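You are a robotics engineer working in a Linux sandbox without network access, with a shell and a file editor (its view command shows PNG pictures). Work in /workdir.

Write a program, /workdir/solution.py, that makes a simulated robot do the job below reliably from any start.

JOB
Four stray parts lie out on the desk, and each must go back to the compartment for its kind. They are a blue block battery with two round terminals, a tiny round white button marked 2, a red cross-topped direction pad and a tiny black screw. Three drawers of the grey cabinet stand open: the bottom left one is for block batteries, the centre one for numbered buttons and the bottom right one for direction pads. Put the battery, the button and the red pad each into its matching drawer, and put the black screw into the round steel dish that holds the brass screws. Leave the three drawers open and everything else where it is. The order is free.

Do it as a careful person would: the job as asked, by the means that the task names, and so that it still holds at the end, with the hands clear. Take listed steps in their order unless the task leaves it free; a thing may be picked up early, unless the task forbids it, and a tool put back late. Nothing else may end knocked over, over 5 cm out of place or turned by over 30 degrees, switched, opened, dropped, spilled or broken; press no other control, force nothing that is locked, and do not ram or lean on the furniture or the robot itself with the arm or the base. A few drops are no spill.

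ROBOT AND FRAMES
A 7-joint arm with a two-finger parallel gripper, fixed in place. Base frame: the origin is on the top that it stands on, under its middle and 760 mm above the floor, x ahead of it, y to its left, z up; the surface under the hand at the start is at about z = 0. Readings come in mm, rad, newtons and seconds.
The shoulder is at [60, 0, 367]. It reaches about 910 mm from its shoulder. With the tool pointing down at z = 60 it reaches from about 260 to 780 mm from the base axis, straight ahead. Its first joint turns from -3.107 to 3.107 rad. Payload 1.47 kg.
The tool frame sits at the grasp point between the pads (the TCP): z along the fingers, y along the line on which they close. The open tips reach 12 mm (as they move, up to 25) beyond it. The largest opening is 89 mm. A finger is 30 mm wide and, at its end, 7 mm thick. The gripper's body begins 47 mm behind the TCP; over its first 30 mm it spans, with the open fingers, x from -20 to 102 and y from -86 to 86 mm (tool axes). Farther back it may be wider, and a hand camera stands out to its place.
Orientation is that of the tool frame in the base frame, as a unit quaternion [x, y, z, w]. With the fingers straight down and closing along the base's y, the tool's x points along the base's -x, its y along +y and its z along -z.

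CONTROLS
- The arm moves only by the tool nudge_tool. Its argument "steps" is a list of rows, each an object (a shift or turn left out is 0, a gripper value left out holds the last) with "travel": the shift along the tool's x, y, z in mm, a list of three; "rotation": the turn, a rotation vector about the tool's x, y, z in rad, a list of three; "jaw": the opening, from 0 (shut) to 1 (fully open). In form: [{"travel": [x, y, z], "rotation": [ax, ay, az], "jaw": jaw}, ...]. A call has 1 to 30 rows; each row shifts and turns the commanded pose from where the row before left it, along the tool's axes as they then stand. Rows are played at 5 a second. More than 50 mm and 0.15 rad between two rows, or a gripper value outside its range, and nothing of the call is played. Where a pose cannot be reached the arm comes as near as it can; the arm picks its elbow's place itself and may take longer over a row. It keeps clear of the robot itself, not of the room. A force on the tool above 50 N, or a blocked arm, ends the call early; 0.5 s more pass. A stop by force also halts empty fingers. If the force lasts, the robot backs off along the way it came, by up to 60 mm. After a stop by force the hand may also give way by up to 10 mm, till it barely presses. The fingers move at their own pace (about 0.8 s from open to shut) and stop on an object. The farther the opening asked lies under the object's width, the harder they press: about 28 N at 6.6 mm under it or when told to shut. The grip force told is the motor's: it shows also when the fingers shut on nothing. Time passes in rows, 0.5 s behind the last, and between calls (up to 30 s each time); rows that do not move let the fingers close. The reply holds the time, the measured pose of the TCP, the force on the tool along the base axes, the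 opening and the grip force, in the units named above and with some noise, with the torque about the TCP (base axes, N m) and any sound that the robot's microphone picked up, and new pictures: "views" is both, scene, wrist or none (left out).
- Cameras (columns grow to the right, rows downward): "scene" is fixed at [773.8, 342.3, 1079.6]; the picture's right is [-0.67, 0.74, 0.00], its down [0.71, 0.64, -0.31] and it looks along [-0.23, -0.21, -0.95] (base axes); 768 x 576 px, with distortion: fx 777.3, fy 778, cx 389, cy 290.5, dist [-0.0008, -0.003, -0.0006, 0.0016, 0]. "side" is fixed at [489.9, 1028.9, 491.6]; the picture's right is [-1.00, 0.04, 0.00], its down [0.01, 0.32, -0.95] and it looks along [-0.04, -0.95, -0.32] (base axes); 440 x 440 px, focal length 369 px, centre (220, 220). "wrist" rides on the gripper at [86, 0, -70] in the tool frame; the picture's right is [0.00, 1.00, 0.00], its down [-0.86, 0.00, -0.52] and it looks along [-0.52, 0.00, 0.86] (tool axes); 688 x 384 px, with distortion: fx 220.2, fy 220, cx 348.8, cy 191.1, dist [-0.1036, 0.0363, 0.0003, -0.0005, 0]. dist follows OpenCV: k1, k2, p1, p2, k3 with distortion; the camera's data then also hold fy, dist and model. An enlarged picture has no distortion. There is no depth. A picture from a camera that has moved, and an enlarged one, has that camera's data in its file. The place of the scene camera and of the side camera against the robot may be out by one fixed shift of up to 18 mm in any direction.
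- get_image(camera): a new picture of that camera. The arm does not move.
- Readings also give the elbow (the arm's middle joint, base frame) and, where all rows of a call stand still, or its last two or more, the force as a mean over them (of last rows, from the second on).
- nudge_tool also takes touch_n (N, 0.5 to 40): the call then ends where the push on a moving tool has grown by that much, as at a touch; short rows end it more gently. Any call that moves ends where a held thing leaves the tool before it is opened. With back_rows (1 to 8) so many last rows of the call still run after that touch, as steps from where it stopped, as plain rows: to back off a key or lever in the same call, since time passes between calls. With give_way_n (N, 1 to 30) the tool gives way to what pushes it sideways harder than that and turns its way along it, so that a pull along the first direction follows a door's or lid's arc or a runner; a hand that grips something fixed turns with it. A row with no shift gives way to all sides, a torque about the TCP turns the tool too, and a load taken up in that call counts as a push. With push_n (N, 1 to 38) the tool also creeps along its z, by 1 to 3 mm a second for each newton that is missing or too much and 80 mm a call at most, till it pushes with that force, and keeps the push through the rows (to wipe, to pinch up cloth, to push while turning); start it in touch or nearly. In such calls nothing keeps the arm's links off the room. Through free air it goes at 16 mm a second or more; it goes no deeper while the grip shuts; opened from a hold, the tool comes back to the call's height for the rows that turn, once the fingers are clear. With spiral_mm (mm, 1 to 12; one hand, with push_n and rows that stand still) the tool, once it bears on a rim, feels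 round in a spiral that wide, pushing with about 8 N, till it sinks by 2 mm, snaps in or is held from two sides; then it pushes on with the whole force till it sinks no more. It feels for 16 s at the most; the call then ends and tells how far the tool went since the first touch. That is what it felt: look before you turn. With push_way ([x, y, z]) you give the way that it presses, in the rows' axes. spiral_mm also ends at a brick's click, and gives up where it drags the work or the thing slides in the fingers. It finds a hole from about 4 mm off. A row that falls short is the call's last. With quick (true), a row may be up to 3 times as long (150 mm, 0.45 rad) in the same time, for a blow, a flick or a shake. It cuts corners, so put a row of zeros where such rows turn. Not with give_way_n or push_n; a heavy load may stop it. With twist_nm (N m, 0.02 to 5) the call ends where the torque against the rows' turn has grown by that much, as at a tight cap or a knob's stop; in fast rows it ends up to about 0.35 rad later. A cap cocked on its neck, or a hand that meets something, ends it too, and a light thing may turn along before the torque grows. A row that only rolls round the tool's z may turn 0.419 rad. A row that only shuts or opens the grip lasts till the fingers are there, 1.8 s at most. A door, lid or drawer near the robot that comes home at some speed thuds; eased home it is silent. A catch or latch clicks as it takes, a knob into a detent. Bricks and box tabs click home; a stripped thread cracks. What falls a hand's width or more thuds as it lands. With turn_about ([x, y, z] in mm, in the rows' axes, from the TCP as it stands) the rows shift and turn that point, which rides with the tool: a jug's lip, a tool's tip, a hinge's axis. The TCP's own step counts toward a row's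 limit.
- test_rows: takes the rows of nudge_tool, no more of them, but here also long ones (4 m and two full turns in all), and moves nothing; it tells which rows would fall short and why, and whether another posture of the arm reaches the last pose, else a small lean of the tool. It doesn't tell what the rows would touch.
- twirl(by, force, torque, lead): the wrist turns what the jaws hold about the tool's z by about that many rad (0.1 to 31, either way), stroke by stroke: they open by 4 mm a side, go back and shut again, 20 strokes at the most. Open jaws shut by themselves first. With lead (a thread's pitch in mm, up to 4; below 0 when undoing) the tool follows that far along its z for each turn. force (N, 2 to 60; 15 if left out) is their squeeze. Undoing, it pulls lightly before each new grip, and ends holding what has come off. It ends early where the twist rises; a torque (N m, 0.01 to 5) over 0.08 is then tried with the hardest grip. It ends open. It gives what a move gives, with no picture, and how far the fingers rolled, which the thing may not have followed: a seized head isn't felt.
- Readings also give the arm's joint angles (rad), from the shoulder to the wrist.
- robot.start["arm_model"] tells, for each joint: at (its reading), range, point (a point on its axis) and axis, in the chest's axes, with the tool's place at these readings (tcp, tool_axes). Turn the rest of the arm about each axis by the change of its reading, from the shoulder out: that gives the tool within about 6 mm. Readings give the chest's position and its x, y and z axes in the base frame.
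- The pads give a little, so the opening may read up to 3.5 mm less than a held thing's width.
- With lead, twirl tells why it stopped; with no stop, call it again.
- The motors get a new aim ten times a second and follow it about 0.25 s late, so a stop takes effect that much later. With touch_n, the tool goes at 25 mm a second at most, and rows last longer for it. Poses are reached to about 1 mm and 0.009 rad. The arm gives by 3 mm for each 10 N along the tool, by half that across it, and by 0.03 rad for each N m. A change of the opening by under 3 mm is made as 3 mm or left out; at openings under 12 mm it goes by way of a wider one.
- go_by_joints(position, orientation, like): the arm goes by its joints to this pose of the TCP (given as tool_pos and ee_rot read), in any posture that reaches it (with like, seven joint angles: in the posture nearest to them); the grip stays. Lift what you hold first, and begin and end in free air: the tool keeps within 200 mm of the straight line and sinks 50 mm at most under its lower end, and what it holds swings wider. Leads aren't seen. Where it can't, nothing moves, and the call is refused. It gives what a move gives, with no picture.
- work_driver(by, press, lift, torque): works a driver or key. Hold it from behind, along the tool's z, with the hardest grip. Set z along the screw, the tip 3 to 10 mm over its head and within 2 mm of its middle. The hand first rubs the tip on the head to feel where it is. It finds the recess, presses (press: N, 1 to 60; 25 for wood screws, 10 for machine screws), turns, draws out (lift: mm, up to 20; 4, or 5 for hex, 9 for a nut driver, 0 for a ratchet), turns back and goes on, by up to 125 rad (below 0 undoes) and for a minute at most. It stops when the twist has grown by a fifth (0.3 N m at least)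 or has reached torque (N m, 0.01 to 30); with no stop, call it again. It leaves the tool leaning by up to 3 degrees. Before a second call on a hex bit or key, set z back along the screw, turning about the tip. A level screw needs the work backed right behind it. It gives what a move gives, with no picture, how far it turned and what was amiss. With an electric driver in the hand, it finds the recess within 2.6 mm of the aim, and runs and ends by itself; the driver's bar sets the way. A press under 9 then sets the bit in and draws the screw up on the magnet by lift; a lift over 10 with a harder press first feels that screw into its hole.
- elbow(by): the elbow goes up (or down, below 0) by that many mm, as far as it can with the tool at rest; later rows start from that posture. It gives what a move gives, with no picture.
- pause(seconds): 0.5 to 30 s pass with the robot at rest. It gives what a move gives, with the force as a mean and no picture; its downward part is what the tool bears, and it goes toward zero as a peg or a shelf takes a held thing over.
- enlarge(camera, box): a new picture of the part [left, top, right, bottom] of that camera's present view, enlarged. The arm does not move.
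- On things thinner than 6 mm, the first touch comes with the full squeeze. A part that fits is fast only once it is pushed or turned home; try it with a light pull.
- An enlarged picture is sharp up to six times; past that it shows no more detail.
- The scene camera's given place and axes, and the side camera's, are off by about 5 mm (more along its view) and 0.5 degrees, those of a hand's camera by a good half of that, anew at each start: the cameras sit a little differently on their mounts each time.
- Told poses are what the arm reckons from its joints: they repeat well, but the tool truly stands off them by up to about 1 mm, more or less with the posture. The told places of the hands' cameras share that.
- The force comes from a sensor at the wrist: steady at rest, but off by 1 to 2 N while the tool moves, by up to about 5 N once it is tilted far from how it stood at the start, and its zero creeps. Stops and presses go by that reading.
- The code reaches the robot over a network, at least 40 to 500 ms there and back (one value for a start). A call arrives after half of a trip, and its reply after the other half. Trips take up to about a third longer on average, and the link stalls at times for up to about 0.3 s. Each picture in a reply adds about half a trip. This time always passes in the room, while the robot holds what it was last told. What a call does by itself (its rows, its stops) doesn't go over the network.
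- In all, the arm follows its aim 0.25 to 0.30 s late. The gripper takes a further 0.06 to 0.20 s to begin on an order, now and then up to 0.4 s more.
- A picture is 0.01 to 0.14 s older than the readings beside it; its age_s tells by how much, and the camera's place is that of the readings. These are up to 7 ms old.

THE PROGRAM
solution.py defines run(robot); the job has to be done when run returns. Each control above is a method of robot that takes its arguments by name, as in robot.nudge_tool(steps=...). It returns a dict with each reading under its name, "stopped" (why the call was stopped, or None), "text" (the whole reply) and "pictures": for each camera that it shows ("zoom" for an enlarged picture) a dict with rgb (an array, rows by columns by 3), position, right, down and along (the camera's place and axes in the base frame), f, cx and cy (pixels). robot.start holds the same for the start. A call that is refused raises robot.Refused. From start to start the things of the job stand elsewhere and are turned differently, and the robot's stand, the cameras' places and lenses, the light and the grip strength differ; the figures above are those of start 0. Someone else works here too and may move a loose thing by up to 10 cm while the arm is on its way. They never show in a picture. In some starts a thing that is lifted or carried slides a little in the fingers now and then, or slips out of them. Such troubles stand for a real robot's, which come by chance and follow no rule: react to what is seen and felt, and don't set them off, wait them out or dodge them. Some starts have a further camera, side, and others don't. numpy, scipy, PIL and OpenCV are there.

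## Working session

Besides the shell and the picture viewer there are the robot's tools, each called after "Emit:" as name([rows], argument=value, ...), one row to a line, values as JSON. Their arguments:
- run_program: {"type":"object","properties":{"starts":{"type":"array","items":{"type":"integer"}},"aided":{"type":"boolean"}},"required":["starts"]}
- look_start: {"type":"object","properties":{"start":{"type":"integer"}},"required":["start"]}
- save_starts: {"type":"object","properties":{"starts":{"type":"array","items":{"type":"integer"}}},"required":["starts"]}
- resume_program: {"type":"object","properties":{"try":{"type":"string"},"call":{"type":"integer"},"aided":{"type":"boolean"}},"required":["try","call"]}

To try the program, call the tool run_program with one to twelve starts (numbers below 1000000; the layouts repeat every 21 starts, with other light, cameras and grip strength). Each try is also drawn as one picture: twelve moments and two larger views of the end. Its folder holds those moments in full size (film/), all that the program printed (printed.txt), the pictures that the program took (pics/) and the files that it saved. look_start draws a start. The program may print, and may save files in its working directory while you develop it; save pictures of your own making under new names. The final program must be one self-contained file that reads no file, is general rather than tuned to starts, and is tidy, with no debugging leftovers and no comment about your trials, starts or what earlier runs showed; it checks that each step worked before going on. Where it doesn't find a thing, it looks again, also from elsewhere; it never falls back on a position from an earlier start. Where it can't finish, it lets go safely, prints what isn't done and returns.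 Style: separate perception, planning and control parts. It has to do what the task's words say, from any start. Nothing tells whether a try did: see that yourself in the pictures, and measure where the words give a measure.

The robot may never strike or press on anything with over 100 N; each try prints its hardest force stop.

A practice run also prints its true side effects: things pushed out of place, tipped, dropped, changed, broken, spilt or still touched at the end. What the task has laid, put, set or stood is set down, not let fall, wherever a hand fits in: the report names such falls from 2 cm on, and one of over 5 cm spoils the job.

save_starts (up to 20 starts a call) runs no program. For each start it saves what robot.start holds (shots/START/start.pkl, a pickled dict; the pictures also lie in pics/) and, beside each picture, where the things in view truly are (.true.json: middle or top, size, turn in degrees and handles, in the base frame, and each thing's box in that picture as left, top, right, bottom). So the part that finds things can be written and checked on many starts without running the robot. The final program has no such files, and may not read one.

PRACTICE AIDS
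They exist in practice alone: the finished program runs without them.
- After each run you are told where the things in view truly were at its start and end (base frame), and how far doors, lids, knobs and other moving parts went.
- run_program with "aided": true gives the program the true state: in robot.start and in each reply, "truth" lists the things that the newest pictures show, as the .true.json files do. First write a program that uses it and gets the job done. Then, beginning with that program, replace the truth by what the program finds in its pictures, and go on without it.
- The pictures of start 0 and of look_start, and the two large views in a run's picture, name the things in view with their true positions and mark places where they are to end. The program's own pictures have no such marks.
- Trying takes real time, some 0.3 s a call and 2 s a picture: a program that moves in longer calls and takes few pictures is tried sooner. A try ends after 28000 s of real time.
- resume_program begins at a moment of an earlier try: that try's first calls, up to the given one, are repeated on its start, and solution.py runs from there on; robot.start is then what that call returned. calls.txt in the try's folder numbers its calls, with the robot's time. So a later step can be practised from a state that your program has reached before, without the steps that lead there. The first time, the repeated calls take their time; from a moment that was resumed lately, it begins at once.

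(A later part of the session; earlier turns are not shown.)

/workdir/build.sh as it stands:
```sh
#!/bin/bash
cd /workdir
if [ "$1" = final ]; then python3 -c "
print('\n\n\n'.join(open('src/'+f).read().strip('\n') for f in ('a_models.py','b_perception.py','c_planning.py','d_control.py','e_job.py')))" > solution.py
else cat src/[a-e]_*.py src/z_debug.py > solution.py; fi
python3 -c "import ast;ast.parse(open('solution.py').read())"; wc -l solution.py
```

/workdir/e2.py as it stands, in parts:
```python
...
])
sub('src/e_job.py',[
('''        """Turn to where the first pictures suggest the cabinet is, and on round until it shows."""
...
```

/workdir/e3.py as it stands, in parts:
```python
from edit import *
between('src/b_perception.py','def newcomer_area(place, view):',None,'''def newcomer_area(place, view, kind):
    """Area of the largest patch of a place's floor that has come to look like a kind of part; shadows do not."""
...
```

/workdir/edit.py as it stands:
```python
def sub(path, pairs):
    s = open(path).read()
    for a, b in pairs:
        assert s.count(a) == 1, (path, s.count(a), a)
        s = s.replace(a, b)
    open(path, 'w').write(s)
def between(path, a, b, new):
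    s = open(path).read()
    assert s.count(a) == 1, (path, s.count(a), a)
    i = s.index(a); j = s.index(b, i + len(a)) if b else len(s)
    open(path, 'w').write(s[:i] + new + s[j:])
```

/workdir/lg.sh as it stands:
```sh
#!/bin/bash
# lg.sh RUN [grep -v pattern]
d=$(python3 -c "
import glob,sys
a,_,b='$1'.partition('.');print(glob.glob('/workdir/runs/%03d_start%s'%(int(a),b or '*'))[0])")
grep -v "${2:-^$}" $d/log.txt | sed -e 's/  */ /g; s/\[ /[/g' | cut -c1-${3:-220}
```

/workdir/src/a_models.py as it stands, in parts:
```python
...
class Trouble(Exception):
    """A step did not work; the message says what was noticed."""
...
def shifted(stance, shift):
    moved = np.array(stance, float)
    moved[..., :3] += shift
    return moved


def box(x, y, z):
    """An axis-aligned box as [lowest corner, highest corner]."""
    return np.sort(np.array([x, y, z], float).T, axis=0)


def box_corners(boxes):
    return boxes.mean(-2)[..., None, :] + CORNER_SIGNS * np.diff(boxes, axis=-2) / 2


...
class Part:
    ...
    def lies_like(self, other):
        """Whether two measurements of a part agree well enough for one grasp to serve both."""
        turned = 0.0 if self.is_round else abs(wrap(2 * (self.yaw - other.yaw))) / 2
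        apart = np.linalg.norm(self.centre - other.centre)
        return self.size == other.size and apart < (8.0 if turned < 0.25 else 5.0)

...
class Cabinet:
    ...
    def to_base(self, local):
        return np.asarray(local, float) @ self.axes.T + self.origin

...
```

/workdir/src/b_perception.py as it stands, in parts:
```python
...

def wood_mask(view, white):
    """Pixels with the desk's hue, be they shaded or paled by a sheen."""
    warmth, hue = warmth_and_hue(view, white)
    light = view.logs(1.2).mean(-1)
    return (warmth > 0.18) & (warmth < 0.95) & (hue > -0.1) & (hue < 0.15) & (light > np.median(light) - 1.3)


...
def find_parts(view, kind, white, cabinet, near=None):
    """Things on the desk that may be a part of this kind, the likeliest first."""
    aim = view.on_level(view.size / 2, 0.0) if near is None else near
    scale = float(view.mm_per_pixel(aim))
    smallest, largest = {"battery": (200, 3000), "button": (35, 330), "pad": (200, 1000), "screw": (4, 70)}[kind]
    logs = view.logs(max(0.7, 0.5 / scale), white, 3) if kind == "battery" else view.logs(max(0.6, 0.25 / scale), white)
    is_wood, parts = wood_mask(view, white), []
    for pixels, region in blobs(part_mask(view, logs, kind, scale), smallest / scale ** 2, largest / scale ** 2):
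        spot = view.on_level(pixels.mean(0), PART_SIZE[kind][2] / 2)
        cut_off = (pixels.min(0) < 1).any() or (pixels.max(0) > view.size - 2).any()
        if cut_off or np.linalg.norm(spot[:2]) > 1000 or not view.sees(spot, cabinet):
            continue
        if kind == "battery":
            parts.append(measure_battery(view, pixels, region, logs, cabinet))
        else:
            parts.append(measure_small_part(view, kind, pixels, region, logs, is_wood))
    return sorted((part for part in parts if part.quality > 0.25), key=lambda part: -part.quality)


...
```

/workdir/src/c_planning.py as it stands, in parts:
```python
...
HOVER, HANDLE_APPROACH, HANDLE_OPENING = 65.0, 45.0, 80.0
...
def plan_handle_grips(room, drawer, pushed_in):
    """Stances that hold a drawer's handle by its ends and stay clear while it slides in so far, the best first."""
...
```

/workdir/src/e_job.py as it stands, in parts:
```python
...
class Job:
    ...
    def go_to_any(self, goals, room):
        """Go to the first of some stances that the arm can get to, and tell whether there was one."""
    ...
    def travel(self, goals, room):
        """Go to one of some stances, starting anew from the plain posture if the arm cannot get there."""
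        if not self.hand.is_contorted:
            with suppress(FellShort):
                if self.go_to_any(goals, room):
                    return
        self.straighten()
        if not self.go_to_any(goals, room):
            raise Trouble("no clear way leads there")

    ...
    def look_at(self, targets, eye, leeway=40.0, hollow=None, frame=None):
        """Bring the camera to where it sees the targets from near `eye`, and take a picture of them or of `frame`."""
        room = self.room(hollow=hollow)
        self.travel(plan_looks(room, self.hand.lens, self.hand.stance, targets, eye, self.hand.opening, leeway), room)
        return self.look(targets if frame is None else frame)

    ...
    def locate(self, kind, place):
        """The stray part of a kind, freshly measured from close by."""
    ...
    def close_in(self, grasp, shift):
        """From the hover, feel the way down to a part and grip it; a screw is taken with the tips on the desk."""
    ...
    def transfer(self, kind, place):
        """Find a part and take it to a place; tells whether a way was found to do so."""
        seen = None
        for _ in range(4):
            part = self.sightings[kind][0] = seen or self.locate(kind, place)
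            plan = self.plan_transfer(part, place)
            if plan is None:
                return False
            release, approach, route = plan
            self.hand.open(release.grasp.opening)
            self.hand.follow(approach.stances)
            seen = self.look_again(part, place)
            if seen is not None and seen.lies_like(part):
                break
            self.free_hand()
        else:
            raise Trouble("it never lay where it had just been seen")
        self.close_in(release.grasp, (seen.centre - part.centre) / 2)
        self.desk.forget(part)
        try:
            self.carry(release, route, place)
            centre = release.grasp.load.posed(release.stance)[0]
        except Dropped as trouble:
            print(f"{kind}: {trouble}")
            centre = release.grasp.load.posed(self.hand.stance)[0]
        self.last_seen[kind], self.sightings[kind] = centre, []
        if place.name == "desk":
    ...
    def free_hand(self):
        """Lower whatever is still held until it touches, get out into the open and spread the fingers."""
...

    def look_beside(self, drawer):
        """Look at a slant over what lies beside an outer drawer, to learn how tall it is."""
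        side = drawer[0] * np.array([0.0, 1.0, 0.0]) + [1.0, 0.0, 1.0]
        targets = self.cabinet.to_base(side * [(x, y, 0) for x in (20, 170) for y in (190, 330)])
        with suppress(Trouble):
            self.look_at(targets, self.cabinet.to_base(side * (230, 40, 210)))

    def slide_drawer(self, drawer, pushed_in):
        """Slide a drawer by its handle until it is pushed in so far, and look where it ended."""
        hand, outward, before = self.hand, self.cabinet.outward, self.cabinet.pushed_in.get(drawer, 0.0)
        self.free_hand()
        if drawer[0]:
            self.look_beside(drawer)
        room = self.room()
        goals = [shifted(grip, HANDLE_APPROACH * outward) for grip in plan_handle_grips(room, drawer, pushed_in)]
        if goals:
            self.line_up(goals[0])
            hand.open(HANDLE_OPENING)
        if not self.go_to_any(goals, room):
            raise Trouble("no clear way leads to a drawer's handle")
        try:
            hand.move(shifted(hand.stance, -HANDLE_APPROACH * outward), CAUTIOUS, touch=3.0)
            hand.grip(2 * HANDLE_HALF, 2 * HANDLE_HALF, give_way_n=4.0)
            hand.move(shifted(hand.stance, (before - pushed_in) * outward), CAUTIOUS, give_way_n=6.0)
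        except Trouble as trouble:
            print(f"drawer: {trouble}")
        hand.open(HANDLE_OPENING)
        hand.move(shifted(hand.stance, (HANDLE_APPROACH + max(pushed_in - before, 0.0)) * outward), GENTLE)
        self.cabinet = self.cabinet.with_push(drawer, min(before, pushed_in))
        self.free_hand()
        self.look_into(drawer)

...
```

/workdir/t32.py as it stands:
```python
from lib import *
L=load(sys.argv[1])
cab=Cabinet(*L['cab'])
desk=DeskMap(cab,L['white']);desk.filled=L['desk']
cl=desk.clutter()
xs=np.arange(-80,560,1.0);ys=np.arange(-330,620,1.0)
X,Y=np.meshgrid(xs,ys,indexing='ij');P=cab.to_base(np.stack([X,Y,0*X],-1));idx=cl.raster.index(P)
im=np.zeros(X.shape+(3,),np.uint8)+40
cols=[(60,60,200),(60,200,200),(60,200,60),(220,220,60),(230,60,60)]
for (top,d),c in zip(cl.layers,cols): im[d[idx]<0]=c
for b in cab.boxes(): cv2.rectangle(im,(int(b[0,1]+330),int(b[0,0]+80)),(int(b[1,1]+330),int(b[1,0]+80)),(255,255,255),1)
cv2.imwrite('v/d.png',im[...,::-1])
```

View /workdir/v/m.png

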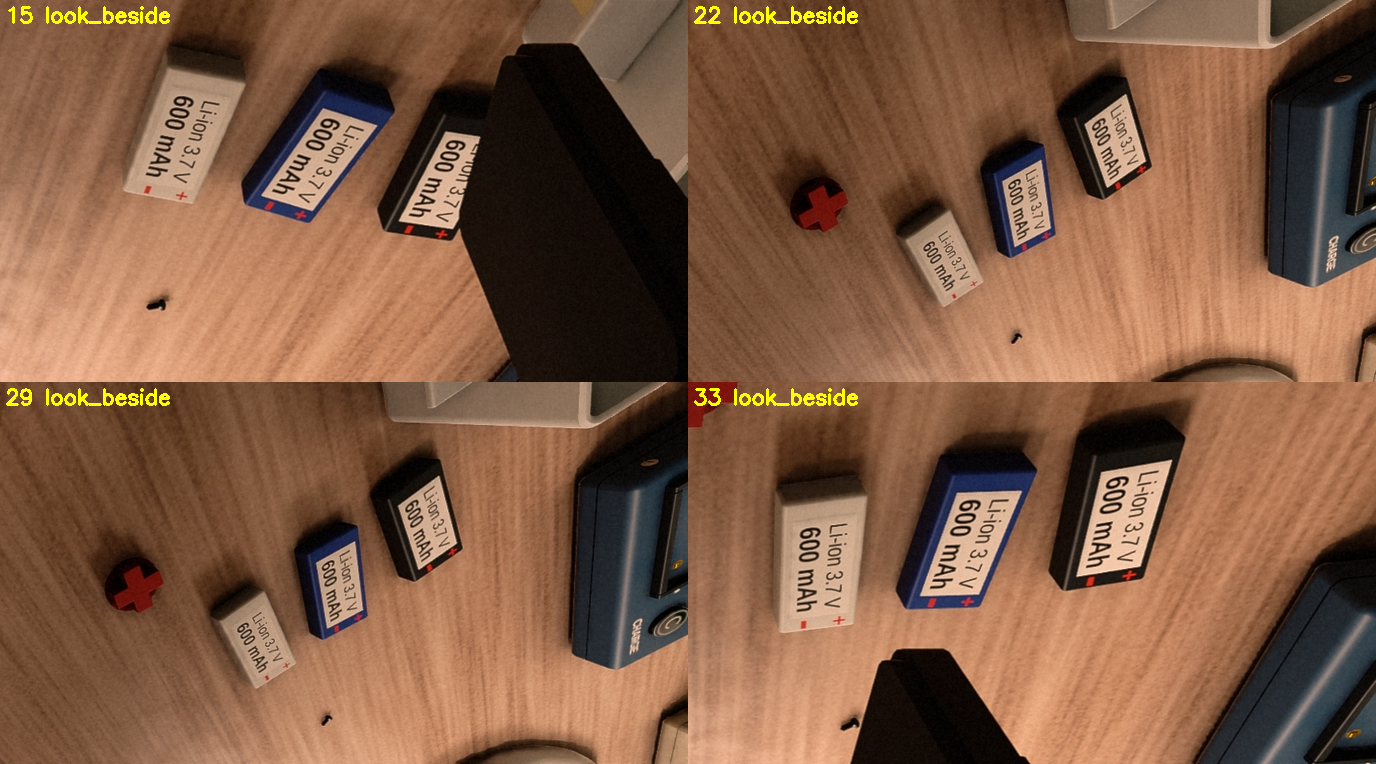

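```bash
cd /workdir && cat > e4.py <<'E'
from edit import *
between('src/e_job.py','    def look_beside(self, drawer):','    def slide_drawer(','''    def handle_grips(self, drawer, pushed_in):
        """Ways to hold a drawer's handle. If things beside it seem to be in the way, a slanting view tells more."""
        mirror = np.array([1, drawer[0], 1])
        beside = box_corners(box((40, 180), (180, 260), (0, 100))) * mirror
        for eye in ((230, 40, 210), (320, 220, 200), (200, 400, 230)):
            if not plan_handle_grips(self.room(), drawer, pushed_in):
                with suppress(Trouble):
                    self.look_at(self.cabinet.to_base(beside), self.cabinet.to_base(eye * mirror))
        return plan_handle_grips(self.room(), drawer, pushed_in)

''')
sub('src/e_job.py',[
('''        if drawer[0]:
            self.look_beside(drawer)
        room = self.room()
        goals = [shifted(grip, HANDLE_APPROACH * outward) for grip in plan_handle_grips(room, drawer, pushed_in)]
''','''        goals = [shifted(grip, HANDLE_APPROACH * outward) for grip in self.handle_grips(drawer, pushed_in)]
'''),
('''        if not self.go_to_any(goals, room):
            raise Trouble("no clear way leads to a drawer's handle")''','''        if not self.go_to_any(goals, self.room()):
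            raise Trouble("no clear way leads to a drawer's handle")'''),
('''        seen = None
        for _ in range(4):
            part = self.sightings[kind][0] = seen or self.locate(kind, place)
''','''        earlier = None
        for _ in range(4):
            part = self.locate(kind, place)
'''),
('''            if seen is not None and seen.lies_like(part):
                break
            self.free_hand()
        else:
            raise Trouble("it never lay where it had just been seen")
        self.close_in(release.grasp, (seen.centre - part.centre) / 2)
''','''            witness = next((other for other in (seen, earlier) if other is not None and other.lies_like(part)), None)
            if witness is not None:
                break
            earlier = part
            self.free_hand()
        else:
            raise Trouble("it never lay where it had just been seen")
        self.close_in(release.grasp, (witness.centre - part.centre) / 2)
'''),
('''        """Find a part and take it to a place; tells whether a way was found to do so."""''',
'''        """Find a part and take it to a place; tells whether a way was found to do so.

        The fingers go down only where two pictures agree that the part lies.
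        """'''),
])
sub('src/b_perception.py',[
('def wood_mask(view, white):','def wood_mask(view, white, least_warmth=0.18):'),
('return (warmth > 0.18) & (warmth < 0.95)','return (warmth > least_warmth) & (warmth < 0.95)'),
('is_wood, parts = wood_mask(view, white), []','is_wood, parts = wood_mask(view, white, 0.11), []'),
])
E
python3 e4.py && ./build.sh && ls t*.py | tr '\n' ' '
```

```text
2106 solution.py
t1.py t10.py t11.py t12.py t13.py t14.py t15.py t16.py t17.py t18.py t19.py t2.py t20.py t21.py t22.py t23.py t24.py t25.py t26.py t27.py t28.py t29.py t3.py t30.py t31.py t32.py t33.py t34.py t35.py t36.py t37.py t38.py t4.py t5.py t6.py t7.py t8.py t9.py truth.py 
```

Emit:
run_program(starts=[37,39,1,2,3,5])

```text
start 37: the program ran to its end; ended at 821 s after 375 calls; force stops 0; side effects: none; picture: runs/021_start37/film.png
truly, at the start (base frame, mm): block battery middle [258.0, 455.0, 24.0], turned 55.0 degrees; bottom left spares cabinet drawer inside top [472.0, 401.0, 12.0], turned -90.0 degrees; face button middle [203.0, 104.0, 5.0], turned -158.0 degrees; middle middle spares cabinet drawer inside top [472.0, 285.0, 89.0], turned -90.0 degrees; red direction pad middle [254.0, 115.0, 4.0], turned 170.0 degrees; bottom right spares cabinet drawer inside top [472.0, 169.0, 12.0], turned -90.0 degrees; screw dish middle [114.0, -232.0, 12.0], turned -15.0 degrees; black spare shell middle [577.0, 230.0, 620.0], turned -90.0 degrees; top left spares cabinet drawer middle [590.0, 401.0, 184.0], slid to 0.0 (shut 0.0, open 125.0); face button middle [432.0, 307.0, 94.0], turned -90.0 degrees; middle middle spares cabinet drawer middle [470.0, 285.0, 107.0], slid to 120.0 (shut 0.0, open 125.0); top middle spares cabinet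 drawer middle [590.0, 285.0, 184.0], slid to 0.0 (shut 0.0, open 125.0); face button middle [472.0, 307.0, 94.0], turned -90.0 degrees; face button middle [472.0, 263.0, 94.0], turned -90.0 degrees; block battery middle [432.0, 423.0, 36.0], turned -90.0 degrees; middle left spares cabinet drawer middle [590.0, 401.0, 107.0], slid to 0.0 (shut 0.0, open 125.0)
truly, at the end (base frame, mm): block battery middle [434.0, 384.0, 36.0], turned -90.0 degrees; bottom left spares cabinet drawer inside top [472.0, 401.0, 12.0], turned -90.0 degrees; face button middle [473.0, 290.0, 94.0], turned -19.0 degrees; middle middle spares cabinet drawer inside top [472.0, 285.0, 89.0], turned -90.0 degrees; red direction pad middle [452.0, 166.0, 16.0], turned -77.0 degrees; bottom right spares cabinet drawer inside top [472.0, 169.0, 12.0], turned -90.0 degrees; screw dish middle [114.0, -232.0, 12.0], turned -15.0 degrees; repair card middle [-20.0, 280.0, 0.0], turned -90.0 degrees; open ink pad middle [80.0, 420.0, 6.0], turned -90.0 degrees; rubber stamp middle [-20.0, 440.0, 39.0], turned -90.0 degrees; face button middle [432.0, 307.0, 94.0], turned -90.0 degrees; white cell pack middle [321.0, 52.0, 5.0], turned -87.0 degrees; black direction pad middle [432.0, 191.0, 16.0], turned -90.0 degrees; middle middle spares cabinet drawer middle [470.0, 285.0, 107.0], slid to 120.0 (shut 0.0, open 125.0); blue cell pack middle [363.0, 56.0, 5.0], turned -95.0 degrees; block battery middle [432.0, 423.0, 36.0], turned -90.0 degrees
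truly, parts that move: top left spares cabinet drawer slides from 0 (shut) to 125 (open) mm: 0 at the start, 0 to 0 on the way, 0 at the end; middle middle spares cabinet drawer slides from 0 (shut) to 125 (open) mm: 120 at the start, 120 to 120 on the way, 120 at the end; top middle spares cabinet drawer slides from 0 (shut) to 125 (open) mm: 0 at the start, 0 to 0 on the way, 0 at the end; middle left spares cabinet drawer slides from 0 (shut) to 125 (open) mm: 0 at the start, 0 to 0 on the way, 0 at the end; top right spares cabinet drawer slides from 0 (shut) to 125 (open) mm: 0 at the start, 0 to 0 on the way, 0 at the end; middle right spares cabinet drawer slides from 0 (shut) to 125 (open) mm: 0 at the start, 0 to 0 on the way, 0 at the end; bottom right spares cabinet drawer slides from 0 (shut) to 125 (open) mm: 120 at the start, 120 to 120 on the way, 120 at the end; bottom left spares cabinet drawer slides from 0 (shut) to 125 (open) mm: 120 at the start, 120 to 120 on the way, 120 at the end
battery: put away
button: put away
pad: put away
screw: no clear way leads there
screw: it cannot be carried straight from where it lies
screw: it cannot be carried straight from where it lies
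screw: it cannot be carried straight from where it lies
screw: it cannot be carried straight from where it lies
screw: it cannot be carried straight from where it lies
not done: screw
cpu 167

start 39: the program ran to its end; ended at 734 s after 294 calls; force stops 0; side effects: none; picture: runs/021_start39/film.png
truly, at the start (base frame, mm): block battery middle [689.0, 17.0, 24.0], turned -74.0 degrees; bottom left spares cabinet drawer inside top [794.0, 127.0, 12.0], turned -135.0 degrees; face button middle [498.0, 161.0, 5.0], turned 136.0 degrees; middle middle spares cabinet drawer inside top [712.0, 45.0, 89.0], turned -135.0 degrees; red direction pad middle [460.0, 61.0, 4.0], turned 39.0 degrees; bottom right spares cabinet drawer inside top [630.0, -37.0, 12.0], turned -135.0 degrees; screw dish middle [279.0, 184.0, 12.0], turned -56.0 degrees
truly, at the end (base frame, mm): block battery middle [750.0, 138.0, 36.0], turned 45.0 degrees; bottom left spares cabinet drawer inside top [794.0, 127.0, 12.0], turned -135.0 degrees; face button middle [678.0, 78.0, 94.0], turned -124.0 degrees; middle middle spares cabinet drawer inside top [714.0, 43.0, 89.0], turned -135.0 degrees; red direction pad middle [610.0, -16.0, 20.0], turned 143.0 degrees; bottom right spares cabinet drawer inside top [631.0, -38.0, 12.0], turned -135.0 degrees; small screw middle [278.0, 187.0, 16.0], turned 13.0 degrees; screw dish middle [279.0, 184.0, 12.0], turned -56.0 degrees; brass screw middle [280.0, 202.0, 16.0], turned -72.0 degrees; brass screw middle [268.0, 180.0, 16.0], turned -122.0 degrees; brass screw middle [291.0, 189.0, 16.0], turned -2.0 degrees; brass screw middle [277.0, 165.0, 16.0], turned 128.0 degrees; repair card middle [361.0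, 389.0, 0.0], turned -135.0 degrees; white cell pack middle [441.0, -13.0, 5.0], turned -132.0 degrees; open ink pad middle [530.0, 417.0, 6.0], turned -135.0 degrees; rubber stamp middle [474.0, 502.0, 39.0], turned -135.0 degrees
truly, parts that move: top right spares cabinet drawer slides from 0 (shut) to 125 (open) mm: 0 at the start, 0 to 0 on the way, 0 at the end; middle middle spares cabinet drawer slides from 0 (shut) to 125 (open) mm: 120 at the start, 12.5 to 120.1 on the way, 117 at the end; bottom right spares cabinet drawer slides from 0 (shut) to 125 (open) mm: 120 at the start, 12.2 to 120 on the way, 118.6 at the end; bottom left spares cabinet drawer slides from 0 (shut) to 125 (open) mm: 120 at the start, 120 to 120 on the way, 120 at the end; top left spares cabinet drawer slides from 0 (shut) to 125 (open) mm: 0 at the start, 0 to 0 on the way, 0 at the end; isopropyl alcohol spray trigger turns from 0 (shut) to 20 (open) degrees: -0 at the start, -0 to -0 on the way, -0 at the end; left trigger turns from 0 (shut) to 18 (open) degrees: -0 at the start, -0 to -0 on the way, -0 at the end; charge key slides from 0 (shut) to 2 (open) mm: -0 at the start, -0 to -0 on the way, -0 at the end
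battery: it cannot be carried straight from where it lies
battery: put away
button: put away
pad: put away
screw: put away
all four parts are put away
cpu 85

start 1: the program ran to its end; ended at 435 s after 198 calls; force stops 0; side effects: none; picture: runs/021_start1/film.png
truly, at the start (base frame, mm): block battery middle [609.0, 420.0, 24.0], turned 47.0 degrees; bottom left spares cabinet drawer inside top [829.0, 162.0, 12.0], turned -135.0 degrees; face button middle [426.0, 216.0, 5.0], turned 54.0 degrees; middle middle spares cabinet drawer inside top [747.0, 80.0, 89.0], turned -135.0 degrees; red direction pad middle [489.0, 96.0, 4.0], turned 9.0 degrees; bottom right spares cabinet drawer inside top [665.0, -2.0, 12.0], turned -135.0 degrees; screw dish middle [189.0, 158.0, 12.0], turned -23.0 degrees; isopropyl alcohol spray trigger middle [517.0, -295.0, 180.0], turned to -0.0 degrees (shut 0.0, open 20.0); blue spare shell middle [648.0, -167.0, 620.0], turned -135.0 degrees; white cell pack middle [476.0, 22.0, 5.0], turned -132.0 degrees; blue cell pack middle [508.0, -5.0, 5.0], turned -140.0 degrees; black cell pack middle [541.0, -32.0, 5.0], turned -129.0 degrees; blue pry tool middle [326.0, -156.0, 4.0], turned -128.0 degrees; top right spares cabinet drawer middle [749.0, -85.0, 184.0], slid to 0.0 (shut 0.0, open 125.0); soda crystals tub middle [501.0, -317.0, 664.0], turned -135.0 degrees; charge key middle [516.0, -185.0, 27.0], slid to -0.0 (shut 0.0, open 2.0)
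truly, at the end (base frame, mm): block battery middle [791.0, 164.0, 36.0], turned 139.0 degrees; bottom left spares cabinet drawer inside top [829.0, 163.0, 12.0], turned -135.0 degrees; face button middle [711.0, 112.0, 94.0], turned 148.0 degrees; middle middle spares cabinet drawer inside top [747.0, 80.0, 89.0], turned -135.0 degrees; red direction pad middle [662.0, -2.0, 16.0], turned 163.0 degrees; bottom right spares cabinet drawer inside top [665.0, -2.0, 12.0], turned -135.0 degrees; small screw middle [191.0, 168.0, 16.0], turned -152.0 degrees; screw dish middle [189.0, 158.0, 12.0], turned -23.0 degrees; brass screw middle [181.0, 174.0, 16.0], turned -39.0 degrees; brass screw middle [183.0, 150.0, 16.0], turned -89.0 degrees; brass screw middle [196.0, 170.0, 16.0], turned 30.0 degrees; brass screw middle [198.0, 141.0, 16.0], turned 161.0 degrees; repair card middle [396.0, 424.0, 0.0], turned -135.0 degrees; white cell pack middle [476.0, 22.0, 5.0], turned -132.0 degrees; blue pry tool middle [326.0, -156.0, 4.0], turned -128.0 degrees; pouch battery middle [207.0, -214.0, 13.0], turned -107.0 degrees
truly, parts that move: isopropyl alcohol spray trigger turns from 0 (shut) to 20 (open) degrees: -0 at the start, -0 to -0 on the way, -0 at the end; top right spares cabinet drawer slides from 0 (shut) to 125 (open) mm: 0 at the start, 0 to 0 on the way, 0 at the end; charge key slides from 0 (shut) to 2 (open) mm: -0 at the start, -0 to -0 on the way, -0 at the end; bottom right spares cabinet drawer slides from 0 (shut) to 125 (open) mm: 120 at the start, 120 to 120 on the way, 120 at the end; middle middle spares cabinet drawer slides from 0 (shut) to 125 (open) mm: 120 at the start, 120 to 120 on the way, 120 at the end; bottom left spares cabinet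 drawer slides from 0 (shut) to 125 (open) mm: 120 at the start, 120 to 120.5 on the way, 120.5 at the end; top left spares cabinet drawer slides from 0 (shut) to 125 (open) mm: 0 at the start, 0 to 0 on the way, 0 at the end; left trigger turns from 0 (shut) to 18 (open) degrees: -0 at the start, -0 to -0 on the way, -0 at the end
battery: put away
button: put away
pad: the fingers closed to 0.0 mm instead of 25 mm
pad: put away
screw: put away
all four parts are put away
cpu 65

start 2: the program ran to its end; ended at 400 s after 180 calls; force stops 0; side effects: none; picture: runs/021_start2/film.png
truly, at the start (base frame, mm): block battery middle [508.0, 274.0, 24.0], turned 33.0 degrees; bottom left spares cabinet drawer inside top [794.0, 198.0, 12.0], turned -135.0 degrees; face button middle [380.0, 235.0, 5.0], turned 30.0 degrees; middle middle spares cabinet drawer inside top [712.0, 116.0, 89.0], turned -135.0 degrees; red direction pad middle [466.0, 185.0, 4.0], turned 152.0 degrees; bottom right spares cabinet drawer inside top [630.0, 34.0, 12.0], turned -135.0 degrees; screw dish middle [320.0, 128.0, 12.0], turned 2.0 degrees; isopropyl alcohol spray trigger middle [482.0, -260.0, 180.0], turned to -0.0 degrees (shut 0.0, open 20.0); soda crystals tub middle [465.0, -281.0, 664.0], turned -135.0 degrees; isopropyl alcohol spray middle [504.0, -281.0, 112.0], turned -45.0 degrees; cell charger plug middle [642.0, -260.0, 140.0], turned -135.0 degrees; charge key middle [481.0, -150.0, 27.0], slid to -0.0 (shut 0.0, open 2.0); top right spares cabinet drawer middle [713.0, -50.0, 184.0], slid to 0.0 (shut 0.0, open 125.0); store key middle [500.0, -169.0, 27.0], slid to -0.0 (shut 0.0, open 2.0); cell charger middle [527.0, -145.0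, 29.0], turned -135.0 degrees; pad tester plug middle [508.0, -395.0, 140.0], turned -135.0 degrees
truly, at the end (base frame, mm): block battery middle [748.0, 200.0, 36.0], turned 47.0 degrees; bottom left spares cabinet drawer inside top [794.0, 198.0, 12.0], turned -135.0 degrees; face button middle [678.0, 145.0, 94.0], turned 90.0 degrees; middle middle spares cabinet drawer inside top [712.0, 116.0, 89.0], turned -135.0 degrees; red direction pad middle [625.0, 36.0, 16.0], turned -53.0 degrees; bottom right spares cabinet drawer inside top [630.0, 34.0, 12.0], turned -135.0 degrees; small screw middle [317.0, 124.0, 16.0], turned 118.0 degrees; screw dish middle [320.0, 128.0, 12.0], turned 2.0 degrees; brass screw middle [306.0, 139.0, 16.0], turned -15.0 degrees; brass screw middle [322.0, 141.0, 16.0], turned 55.0 degrees; brass screw middle [318.0, 117.0, 16.0], turned -65.0 degrees; brass screw middle [335.0, 116.0, 16.0], turned -175.0 degrees; white cell pack middle [441.0, 57.0, 5.0], turned -132.0 degrees; blue cell pack middle [473.0, 31.0, 5.0], turned -140.0 degrees; repair card middle [361.0, 460.0, 0.0], turned -135.0 degrees; black cell pack middle [506.0, 4.0, 5.0], turned -129.0 degrees
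truly, parts that move: isopropyl alcohol spray trigger turns from 0 (shut) to 20 (open) degrees: -0 at the start, -0 to -0 on the way, -0 at the end; charge key slides from 0 (shut) to 2 (open) mm: -0 at the start, -0 to -0 on the way, -0 at the end; top right spares cabinet drawer slides from 0 (shut) to 125 (open) mm: 0 at the start, 0 to 0 on the way, 0 at the end; store key slides from 0 (shut) to 2 (open) mm: -0 at the start, -0 to -0 on the way, -0 at the end; left trigger turns from 0 (shut) to 18 (open) degrees: -0 at the start, -0 to -0 on the way, -0 at the end; left bumper button slides from 0 (shut) to 1 (open) mm: -0 at the start, -0 to -0 on the way, -0 at the end; bottom right spares cabinet drawer slides from 0 (shut) to 125 (open) mm: 120 at the start, 120 to 120 on the way, 120 at the end; middle middle spares cabinet drawer slides from 0 (shut) to 125 (open) mm: 120 at the start, 120 to 120 on the way, 120 at the end
battery: put away
button: the fingers closed to 0.0 mm instead of 10 mm
button: put away
pad: put away
screw: put away
all four parts are put away
cpu 57

start 3: the program ran to its end; ended at 337 s after 157 calls; force stops 0; side effects: none; picture: runs/021_start3/film.png
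truly, at the start (base frame, mm): block battery middle [510.0, 392.0, 24.0], turned -146.0 degrees; bottom left spares cabinet drawer inside top [794.0, 198.0, 12.0], turned -135.0 degrees; face button middle [491.0, 272.0, 5.0], turned 60.0 degrees; middle middle spares cabinet drawer inside top [712.0, 116.0, 89.0], turned -135.0 degrees; red direction pad middle [408.0, 110.0, 4.0], turned -49.0 degrees; bottom right spares cabinet drawer inside top [630.0, 34.0, 12.0], turned -135.0 degrees; screw dish middle [168.0, 189.0, 12.0], turned 47.0 degrees; black spare shell middle [747.0, 2.0, 620.0], turned -135.0 degrees; blue spare shell middle [613.0, -132.0, 620.0], turned -135.0 degrees; face button middle [699.0, 160.0, 94.0], turned -135.0 degrees; middle middle spares cabinet drawer middle [711.0, 117.0, 107.0], slid to 120.0 (shut 0.0, open 125.0); face button middle [696.0, 100.0, 94.0], turned -135.0 degrees
truly, at the end (base frame, mm): block battery middle [751.0, 198.0, 36.0], turned -130.0 degrees; bottom left spares cabinet drawer inside top [794.0, 198.0, 12.0], turned -135.0 degrees; face button middle [681.0, 145.0, 94.0], turned 154.0 degrees; middle middle spares cabinet drawer inside top [712.0, 116.0, 89.0], turned -135.0 degrees; red direction pad middle [621.0, 45.0, 16.0], turned 6.0 degrees; bottom right spares cabinet drawer inside top [630.0, 34.0, 12.0], turned -135.0 degrees; small screw middle [177.0, 189.0, 16.0], turned -95.0 degrees; screw dish middle [168.0, 189.0, 12.0], turned 47.0 degrees; brass screw middle [159.0, 200.0, 16.0], turned 101.0 degrees; brass screw middle [150.0, 186.0, 16.0], turned 31.0 degrees; brass screw middle [173.0, 180.0, 16.0], turned -19.0 degrees; brass screw middle [187.0, 191.0, 16.0], turned -129.0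 degrees; repair card middle [361.0, 460.0, 0.0], turned -135.0 degrees; white cell pack middle [441.0, 57.0, 5.0], turned -132.0 degrees; blue pry tool middle [291.0, -121.0, 4.0], turned -128.0 degrees; blue cell pack middle [473.0, 31.0, 5.0], turned -140.0 degrees
truly, parts that move: middle middle spares cabinet drawer slides from 0 (shut) to 125 (open) mm: 120 at the start, 120 to 120 on the way, 120 at the end; top right spares cabinet drawer slides from 0 (shut) to 125 (open) mm: 0 at the start, 0 to 0 on the way, 0 at the end; bottom right spares cabinet drawer slides from 0 (shut) to 125 (open) mm: 120 at the start, 120 to 120 on the way, 120 at the end; isopropyl alcohol spray trigger turns from 0 (shut) to 20 (open) degrees: -0 at the start, -0 to -0 on the way, -0 at the end; bottom left spares cabinet drawer slides from 0 (shut) to 125 (open) mm: 120 at the start, 120 to 120.2 on the way, 120.2 at the end; top left spares cabinet drawer slides from 0 (shut) to 125 (open) mm: 0 at the start, 0 to 0 on the way, 0 at the end; left trigger turns from 0 (shut) to 18 (open) degrees: -0 at the start, -0 to -0 on the way, -0 at the end; charge key slides from 0 (shut) to 2 (open) mm: -0 at the start, -0 to -0 on the way, -0 at the end
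battery: put away
button: put away
pad: put away
screw: put away
all four parts are put away
cpu 49

start 5: the program ran to its end; ended at 527 s after 250 calls; force stops 0; side effects: none; picture: runs/021_start5/film.png
truly, at the start (base frame, mm): block battery middle [686.0, 334.0, 24.0], turned 120.0 degrees; bottom left spares cabinet drawer inside top [864.0, 198.0, 12.0], turned -135.0 degrees; face button middle [608.0, 233.0, 5.0], turned 153.0 degrees; middle middle spares cabinet drawer inside top [782.0, 116.0, 89.0], turned -135.0 degrees; red direction pad middle [596.0, 134.0, 4.0], turned -30.0 degrees; bottom right spares cabinet drawer inside top [700.0, 34.0, 12.0], turned -135.0 degrees; screw dish middle [279.0, 255.0, 12.0], turned -19.0 degrees; white cell pack middle [511.0, 57.0, 5.0], turned -132.0 degrees; blue cell pack middle [544.0, 31.0, 5.0], turned -140.0 degrees; isopropyl alcohol spray trigger middle [553.0, -260.0, 180.0], turned to -0.0 degrees (shut 0.0, open 20.0); blue pry tool middle [362.0, -121.0, 4.0], turned -128.0 degrees; black cell pack middle [576.0, 4.0, 5.0], turned -129.0 degrees
truly, at the end (base frame, mm): block battery middle [810.0, 215.0, 36.0], turned 177.0 degrees; bottom left spares cabinet drawer inside top [861.0, 201.0, 12.0], turned -135.0 degrees; face button middle [778.0, 120.0, 94.0], turned -97.0 degrees; middle middle spares cabinet drawer inside top [782.0, 116.0, 89.0], turned -135.0 degrees; red direction pad middle [687.0, 40.0, 16.0], turned -50.0 degrees; bottom right spares cabinet drawer inside top [700.0, 34.0, 12.0], turned -135.0 degrees; small screw middle [275.0, 255.0, 16.0], turned -105.0 degrees; screw dish middle [279.0, 255.0, 12.0], turned -19.0 degrees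; brass screw middle [269.0, 270.0, 16.0], turned -35.0 degrees; brass screw middle [272.0, 245.0, 16.0], turned -85.0 degrees; brass screw middle [285.0, 266.0, 16.0], turned 35.0 degrees; brass screw middle [289.0, 238.0, 16.0], turned 165.0 degrees; repair card middle [431.0, 460.0, 0.0], turned -135.0 degrees; white cell pack middle [511.0, 57.0, 5.0], turned -132.0 degrees; blue cell pack middle [544.0, 31.0, 5.0], turned -140.0 degrees
truly, parts that move: isopropyl alcohol spray trigger turns from 0 (shut) to 20 (open) degrees: -0 at the start, -0 to -0 on the way, -0 at the end; charge key slides from 0 (shut) to 2 (open) mm: -0 at the start, -0 to -0 on the way, -0 at the end; top right spares cabinet drawer slides from 0 (shut) to 125 (open) mm: 0 at the start, 0 to 0 on the way, 0 at the end; store key slides from 0 (shut) to 2 (open) mm: -0 at the start, -0 to -0 on the way, -0 at the end; bottom right spares cabinet drawer slides from 0 (shut) to 125 (open) mm: 120 at the start, 120 to 120 on the way, 120 at the end; middle middle spares cabinet drawer slides from 0 (shut) to 125 (open) mm: 120 at the start, 120 to 120 on the way, 120 at the end; bottom left spares cabinet drawer slides from 0 (shut) to 125 (open) mm: 120 at the start, 120 to 124.8 on the way, 124.8 at the end; left trigger turns from 0 (shut) to 18 (open) degrees: -0 at the start, -0 to -0 on the way, -0 at the end
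battery: it cannot be carried straight from where it lies
battery: put away
button: the part slipped out of the fingers
button: put away
pad: the part slipped out of the fingers
pad: put away
screw: put away
all four parts are put away
cpu 87
```

```bash
cd /workdir && ./lg.sh 21.37 | sed -n '/pad: put away/,$p' | cut -c1-230 | head -48; python3 t32.py 21.37
```

```text
PRINT pad: put away
 #139 nudge 12 [44.5 310.8 179. ] w 88.9 F [0.2 0.1 0.3] q [1. -0.3 -1.2 2.7 -0.3 0.4 0.3] 
 #140 nudge 19 [410.3 542.8 164.1] w 88.9 F [0. 0. 0.2] q [-0.2 -1. -1.4 2.7 -1. 1.3 -1.2] 
LOOK 22 inspect_dish f 384 eye [329. 514. 248.] [28. 13. 5.]
 measure_dish [0.67, [114.1 -228.6 24. ]] 0.1s
 brass_area 45.25 0.0s
 test_rows 8 row 3, 4, 5, 6, 7, 8 (row 3: the arm would meet the robot's body; short by 24.0 mm and 0.14 rad; another posture of the arm reaches the last pose)
 test_rows 8 row 3, 4, 5, 6, 7, 8 (row 3: the arm would meet the robot's body; short by 33.0 mm and 0.175 rad; another posture of the arm reaches the last pose)
 test_rows 10 row 5, 6, 7, 8, 9, 10 (row 5: the arm would meet the robot's body; short by 160.0 mm and 0.925 rad; another posture of the arm reaches the last pose)
 #146 nudge 5 [409.7 613. 164.1] w 88.9 F [0.1 0.2 0.3] q [0. -1. -1.5 2.5 -1. 1.3 -1.3] 
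 #147 nudge 18 [80. 396.1 277.4] w 88.9 F [0. 0.1 0.3] q [0.6 -0.6 -0.9 2.5 -0.4 1. -0.2] 
 #148 nudge 20 [291.3 1.3 389.6] w 88.9 F [0.3 -0.3 0.1] q [0.8 -0.6 0.3 2.4 0.2 1.4 1.1] 
 #149 nudge 5 [262.9 -61.5 389.8] w 88.9 F [0.2 -0.4 -0.1] q [0.8 -0.4 0.3 2.2 0.1 1.3 1.2] 
 #150 go_by 0 [263.8 -62.5 390.1] w 88.9 F [0.4 -0.3 0.3] q [1.1 -0.3 0. 2.2 0. 1.3 -0. ] 
 straighten None 6.5s
 #152 nudge 23 [105.3 403.8 144. ] w 88.9 F [0.1 0.1 0.1] q [0.8 -0.3 -1.3 2.8 -0.7 0.5 -1.6] 
LOOK 23 inspect f 759 eye [132. 308. 213.] [103. -1. -5.]
 find_parts [Part(screw [341.7 -34.2] yaw 49 h 4 q 1.00)] 0.0s
 #155 nudge 23 [265. -62.3 390.1] w 88.9 F [-0.2 -0.5 0.3] q [1.2 -0.3 -0.1 2.2 -0. 1.3 -0.6] 
 #156 go_by 0 [263.6 -62.5 390.1] w 88.9 F [0.2 -0.3 0.1] q [1.1 -0.3 0. 2.2 0. 1.3 -0. ] 
 straighten None 0.6s
 plan_transfer [Rel(b19 o0 w 4 gtilt 0 gcost 30 at [357. 528. 28.] [-268. 0. -18.] drop 12 h 7 sink 3 cost 40), Route([[264, -63, 390], [123, 311, 157], [123, 311, 145], [129, 321, 90]]), Route([[129, 321, 25], [141, 321
 #158 nudge 1 [263.5 -62.5 389.9] w 19.8 F [0.2 0. 0.2] q [1.1 -0.3 0. 2.2 0. 1.3 -0. ] 
 #159 nudge 20 [122.8 311.1 156.9] w 19.8 F [0.2 -0.2 0.5] q [0.6 -0.3 -0.7 2.9 -0.4 0.6 -0.7] 
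 #160 nudge 3 [123.5 310.5 144.4] w 19.8 F [0.6 -0.2 0.3] q [0.6 -0.3 -0.7 2.9 -0.4 0.5 -0.7] 
 #161 nudge 5 [128.4 321.7 90. ] w 19.8 F [0. 0. 0.4] q [0.7 0.1 -0.8 2.9 0.2 0.2 -1.2] 
LOOK 24 look_again f 1085 eye [72. 248. 167.] [49. 0. -0.]
 find_parts [Part(screw [342.6 -33. ] yaw 49 h 4 q 1.00)] 0.0s
 look_again Part(screw [342.6 -33. ] yaw 49 h 4 q 1.00) 0.1s
 #163 nudge 10 4.0 [129.3 321. 31.5] w 19.8 F [0.2 0.2 0.4] q [0.3 0.4 -0.1 2.7 1.2 0.1 -1.9] 
 #164 nudge 10 2.5 [128.6 320.9 25.3] w 19.8 F [0.2 0. 1.1] q [0.2 0.4 -0.1 2.7 1.2 0. -1.9] stopped in row 8: the force on the tool changed by as much as was asked; the commanded pos 
 #165 nudge 6 [128.7 320.9 25.3] w 19.8 F [-0.4 0.8 8.9] q [0.2 0.4 -0.1 2.7 1.2 0. -1.9] 
 #166 nudge 1 [129.9 320.8 24.8] w 3.4 F [-1. 0.7 8.2] q [0.2 0.4 -0.1 2.7 1.2 0. -1.9] 
 #167 nudge 6 [141.9 320.8 78.6] w 3.4 F [0. 0.2 0. ] q [0.7 0.1 -0.7 2.9 0.5 0.2 -1.3] 
 #168 nudge 7 [141.3 320.4 139.5] w 3.4 F [0.5 0. 0.3] q [0.7 -0.4 -1. 2.9 -0.6 0.5 -0.5] 
 #169 nudge 29 [243.5 427.6 147.5] w 3.4 F [0.5 0.4 0.2] q [0.1 -0.5 -0.9 3. -0.7 0.8 0.2] 
 #170 nudge 29 [345.2 534.9 155.5] w 3.4 F [0.2 0. 0.1] q [-0.2 -0.4 -1.2 2.7 -0.4 0.9 0.5] 
 #171 nudge 6 [356.8 535.2 99.8] w 3.4 F [0.3 0.2 0.4] q [0.4 -0.3 -1.9 2.7 -0.3 0.7 0.4] 
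LOOK 25 dish_in_place f 553 eye [347. 643. 146.] [-87. 0. -18.]
 measure_dish [0.63, [114.6 -232.1 24. ]] 0.1s
 #173 nudge 9 3.5 [356.9 535. 49.9] w 3.4 F [0. 0.1 0.3] q [0.7 -0.5 -2.3 2.7 -0.7 0.6 0.6] 
 #174 nudge 3 2.5 [355.9 535.3 47.5] w 3.4 F [0.3 0.4 0.4] q [0.8 -0.5 -2.3 2.7 -0.7 0.6 0.6] 
 #175 nudge 1 [355.9 535.2 47.5] w 12.9 F [0.3 0.3 0.2] q [0.8 -0.5 -2.3 2.7 -0.7 0.6 0.6] 
 #176 nudge 3 [357.4 535.5 49.4] w 12.9 F [0.4 0.2 0.2] q [0.7 -0.5 -2.3 2.7 -0.7 0.6 0.6] 
 #177 nudge 6 [356.7 535.2 100.1] w 12.9 F [0.1 0.4 0. ] q [0.4 -0.2 -1.9 2.7 -0.3 0.7 0.4] 
 #178 nudge 8 [355.9 560.2 176.8] w 12.9 F [0.4 0.3 0. ] q [-0.2 -0.3 -1.2 2.6 -0.3 1. 0.4] 
 #179 nudge 1 [355.8 560.2 176.6] w 88.9 F [0.3 0.1 -0.1] q [-0.2 -0.3 -1.2 2.6 -0.3 1. 0.4] 
 #181 nudge 18 [87.5 263. 283.6] w 88.9 F [0.3 0.2 0.1] q [0.1 -0.5 -0.2 2.6 0.1 1. 1.5] 
```

```bash
cd /workdir && ./lg.sh 21.5 | sed -n '/look_into/,/battery: put/p' | cut -c1-420 | grep -v "go_by\|straighten\|measure_push\|fit_cab" | tail -48
```

```text
 #210 nudge 6 2.5 [16.7 119.7 51.5] w 21.8 F [0.7 -0.7 0.1] q [0.2 0.8 -0.1 1.7 -0.3 0.4 -2.6] 
 #211 nudge 1 [16.7 119.4 51.6] w 32.0 F [0.8 -1.2 0.1] q [0.1 0.8 -0.1 1.7 -0.3 0.4 -2.6] 
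 #212 nudge 3 [16.9 118.2 56.1] w 32.0 F [0.7 -0.8 0.3] q [0.2 0.8 -0.1 1.7 -0.3 0.4 -2.6] 
 #213 nudge 6 [21.7 128.7 111.5] w 32.0 F [0.6 -0.3 -0.1] q [0.2 0.7 -0.1 1.8 -0.3 0.5 -2.6] 
 #214 nudge 3 [22. 129.4 122.9] w 32.0 F [0. -0.6 0. ] q [0.1 0.6 -0. 1.8 -0.3 0.5 -2.7] 
 #215 nudge 9 [121.7 128.8 123.6] w 32.0 F [0.1 -1.1 0. ] q [0.3 0.5 -0.1 2.1 -0.4 0.4 -2.4] 
 #216 nudge 8 [142.1 131.5 200.9] w 32.0 F [0.1 -0.7 -0.3] q [0.3 0.3 -0. 2.1 -0.3 0.6 -2.5] 
 #217 nudge 1 [142.2 131.5 200.9] w 88.9 F [0.4 -0.4 -0.1] q [0.3 0.3 -0. 2.1 -0.3 0.6 -2.5] 
 #219 nudge 21 [106.5 153.9 190.3] w 88.9 F [0.3 -1. 0.4] q [0.3 0.4 -0.2 1.8 0.1 0.9 -1.5] 
 #220 nudge 21 [73.3 175. 179.1] w 88.9 F [0.3 -1. -0.1] q [0.5 0.4 -0.4 2.1 0.3 0.5 -0.3] 
LOOK 38 has_arrived f 372 eye [33. 118. 266.] [10. -0. 10.]
 newcomer_area 560.25 0.0s
PRINT pad: put away
 #223 nudge 20 [522.3 289.8 158.5] w 88.9 F [0.5 -0.8 0.2] q [1.2 -0.2 -0. 2.8 -0.2 0.5 1.6] 
LOOK 39 inspect_dish f 416 eye [455. 256. 240.] [-16. 0. 6.]
 measure_dish [0.78, [273.6 252.9 24. ]] 0.1s
 brass_area 87.25 0.0s
 #226 nudge 14 [212.4 340.7 121.6] w 88.9 F [0.4 -0.9 0. ] q [0.7 0. -0.6 2.7 0. 0.4 0.7] 
LOOK 40 inspect f 635 eye [128. 331. 194.] [-37. -0. -1.]
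 find_parts [Part(screw [458.9 -21.1] yaw 3 h 4 q 1.00)] 0.0s
 plan_transfer [Rel(b19 o0 w 4 gtilt 0 gcost 0 at [453. 261. 24.] [-91. -0. -0.] drop 7 h 7 sink 3 cost 5), Route([[212, 341, 122], [183, 323, 102], [128, 323, 90]]), Route([[128, 323, 25], [128, 323, 57], [368, 323, 57]
 #229 nudge 1 [212.8 340.6 121.5] w 20.3 F [0.4 -0.8 -0.2] q [0.7 0. -0.6 2.8 0. 0.4 0.7] 
 #230 nudge 11 [182.4 323.9 101.5] w 20.3 F [0. -0.7 0.6] q [0.6 0.2 -0.5 2.6 0.3 0.4 -0.2] 
 #231 nudge 5 [127.8 322.5 90.1] w 20.3 F [0.7 -0.7 -0.1] q [0.5 0.3 -0.5 2.5 0.4 0.4 -0.4] 
LOOK 41 look_again f 1301 eye [71. 261. 164.] [3. 0. 0.]
 find_parts [Part(screw [460.2 -22.1] yaw 6 h 4 q 1.00)] 0.1s
 look_again Part(screw [460.2 -22.1] yaw 6 h 4 q 1.00) 0.1s
 #233 nudge 10 4.0 [126.7 323.7 31.8] w 20.3 F [1.1 -0.4 -0.2] q [0.3 0.5 -0.3 2.4 0.6 0.2 -0.6] 
 #234 nudge 11 2.5 [127.7 322.9 24.7] w 20.3 F [0.2 -0.9 0.4] q [0.3 0.5 -0.2 2.4 0.6 0.2 -0.6] stopped in row 10: the force on the tool changed by as much as was asked; the commanded po 
 #235 nudge 6 [127.7 322.9 24.6] w 20.3 F [-1.3 -0.5 5.9] q [0.3 0.5 -0.2 2.4 0.6 0.2 -0.6] 
 #236 nudge 1 [127.2 323.1 24.2] w 3.5 F [0. -1.8 4.5] q [0.3 0.5 -0.2 2.4 0.6 0.2 -0.6] 
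 #237 nudge 5 [128.3 323. 54.5] w 3.5 F [0.4 -0.9 0. ] q [0.4 0.4 -0.3 2.5 0.5 0.3 -0.5] 
 #238 nudge 18 [366.5 323.2 55.8] w 3.5 F [0.7 -0.8 0. ] q [0.9 0.2 -0.2 2.9 0.6 0.1 0. ] 
 #239 nudge 17 [453.4 260.4 96.3] w 3.5 F [0.2 -0.7 -0.4] q [1.2 0.1 -0.3 2.7 0.1 0.3 0. ] 
LOOK 42 dish_in_place f 337 eye [452. 177. 170.] [44. -0. 0.]
 measure_dish [0.66, [276.1 253.4 24. ]] 0.1s
 #241 nudge 9 3.5 [452.1 261.9 46.8] w 3.5 F [0.7 -0.9 -0.1] q [1.1 0.3 -0.1 2.7 0.4 0.1 -0.2] 
 #242 nudge 4 2.5 [453.6 260.7 43.7] w 3.5 F [0.3 -0.6 0.1] q [1.1 0.4 -0.1 2.7 0.4 0.1 -0.2] 
 #243 nudge 1 [453.6 260.8 43.7] w 12.9 F [0.4 -0.5 0.1] q [1.1 0.4 -0.1 2.7 0.4 0.1 -0.2] 
 #244 nudge 3 [452.5 262. 46.5] w 12.9 F [0.2 -0.8 0.2] q [1.1 0.3 -0.1 2.7 0.4 0.1 -0.2] 
 #245 nudge 6 [452.6 260.6 96.3] w 12.9 F [0.8 -0.6 -0.1] q [1.3 0.1 -0.4 2.7 0.2 0.3 -0. ] 
 #246 nudge 6 [465. 260.3 151.4] w 12.9 F [0.1 -0.6 0. ] q [1.3 -0.1 -0.4 2.7 -0.1 0.5 0.2] 
 #247 nudge 1 [465.5 261. 151.4] w 88.9 F [0.2 -0.6 0. ] q [1.3 -0.1 -0.4 2.7 -0.1 0.5 0.2] 
 #249 nudge 16 [521.8 289.8 159.1] w 88.9 F [0.5 -1.1 0.1] q [1.3 -0.2 -0.1 2.8 -0.3 0.5 1.6] 
LOOK 43 has_arrived f 416 eye [455. 255. 241.] [-16. 0. 6.]
 newcomer_area 18.50 0.0s
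PRINT screw: put away
PRINT all four parts are put away
```

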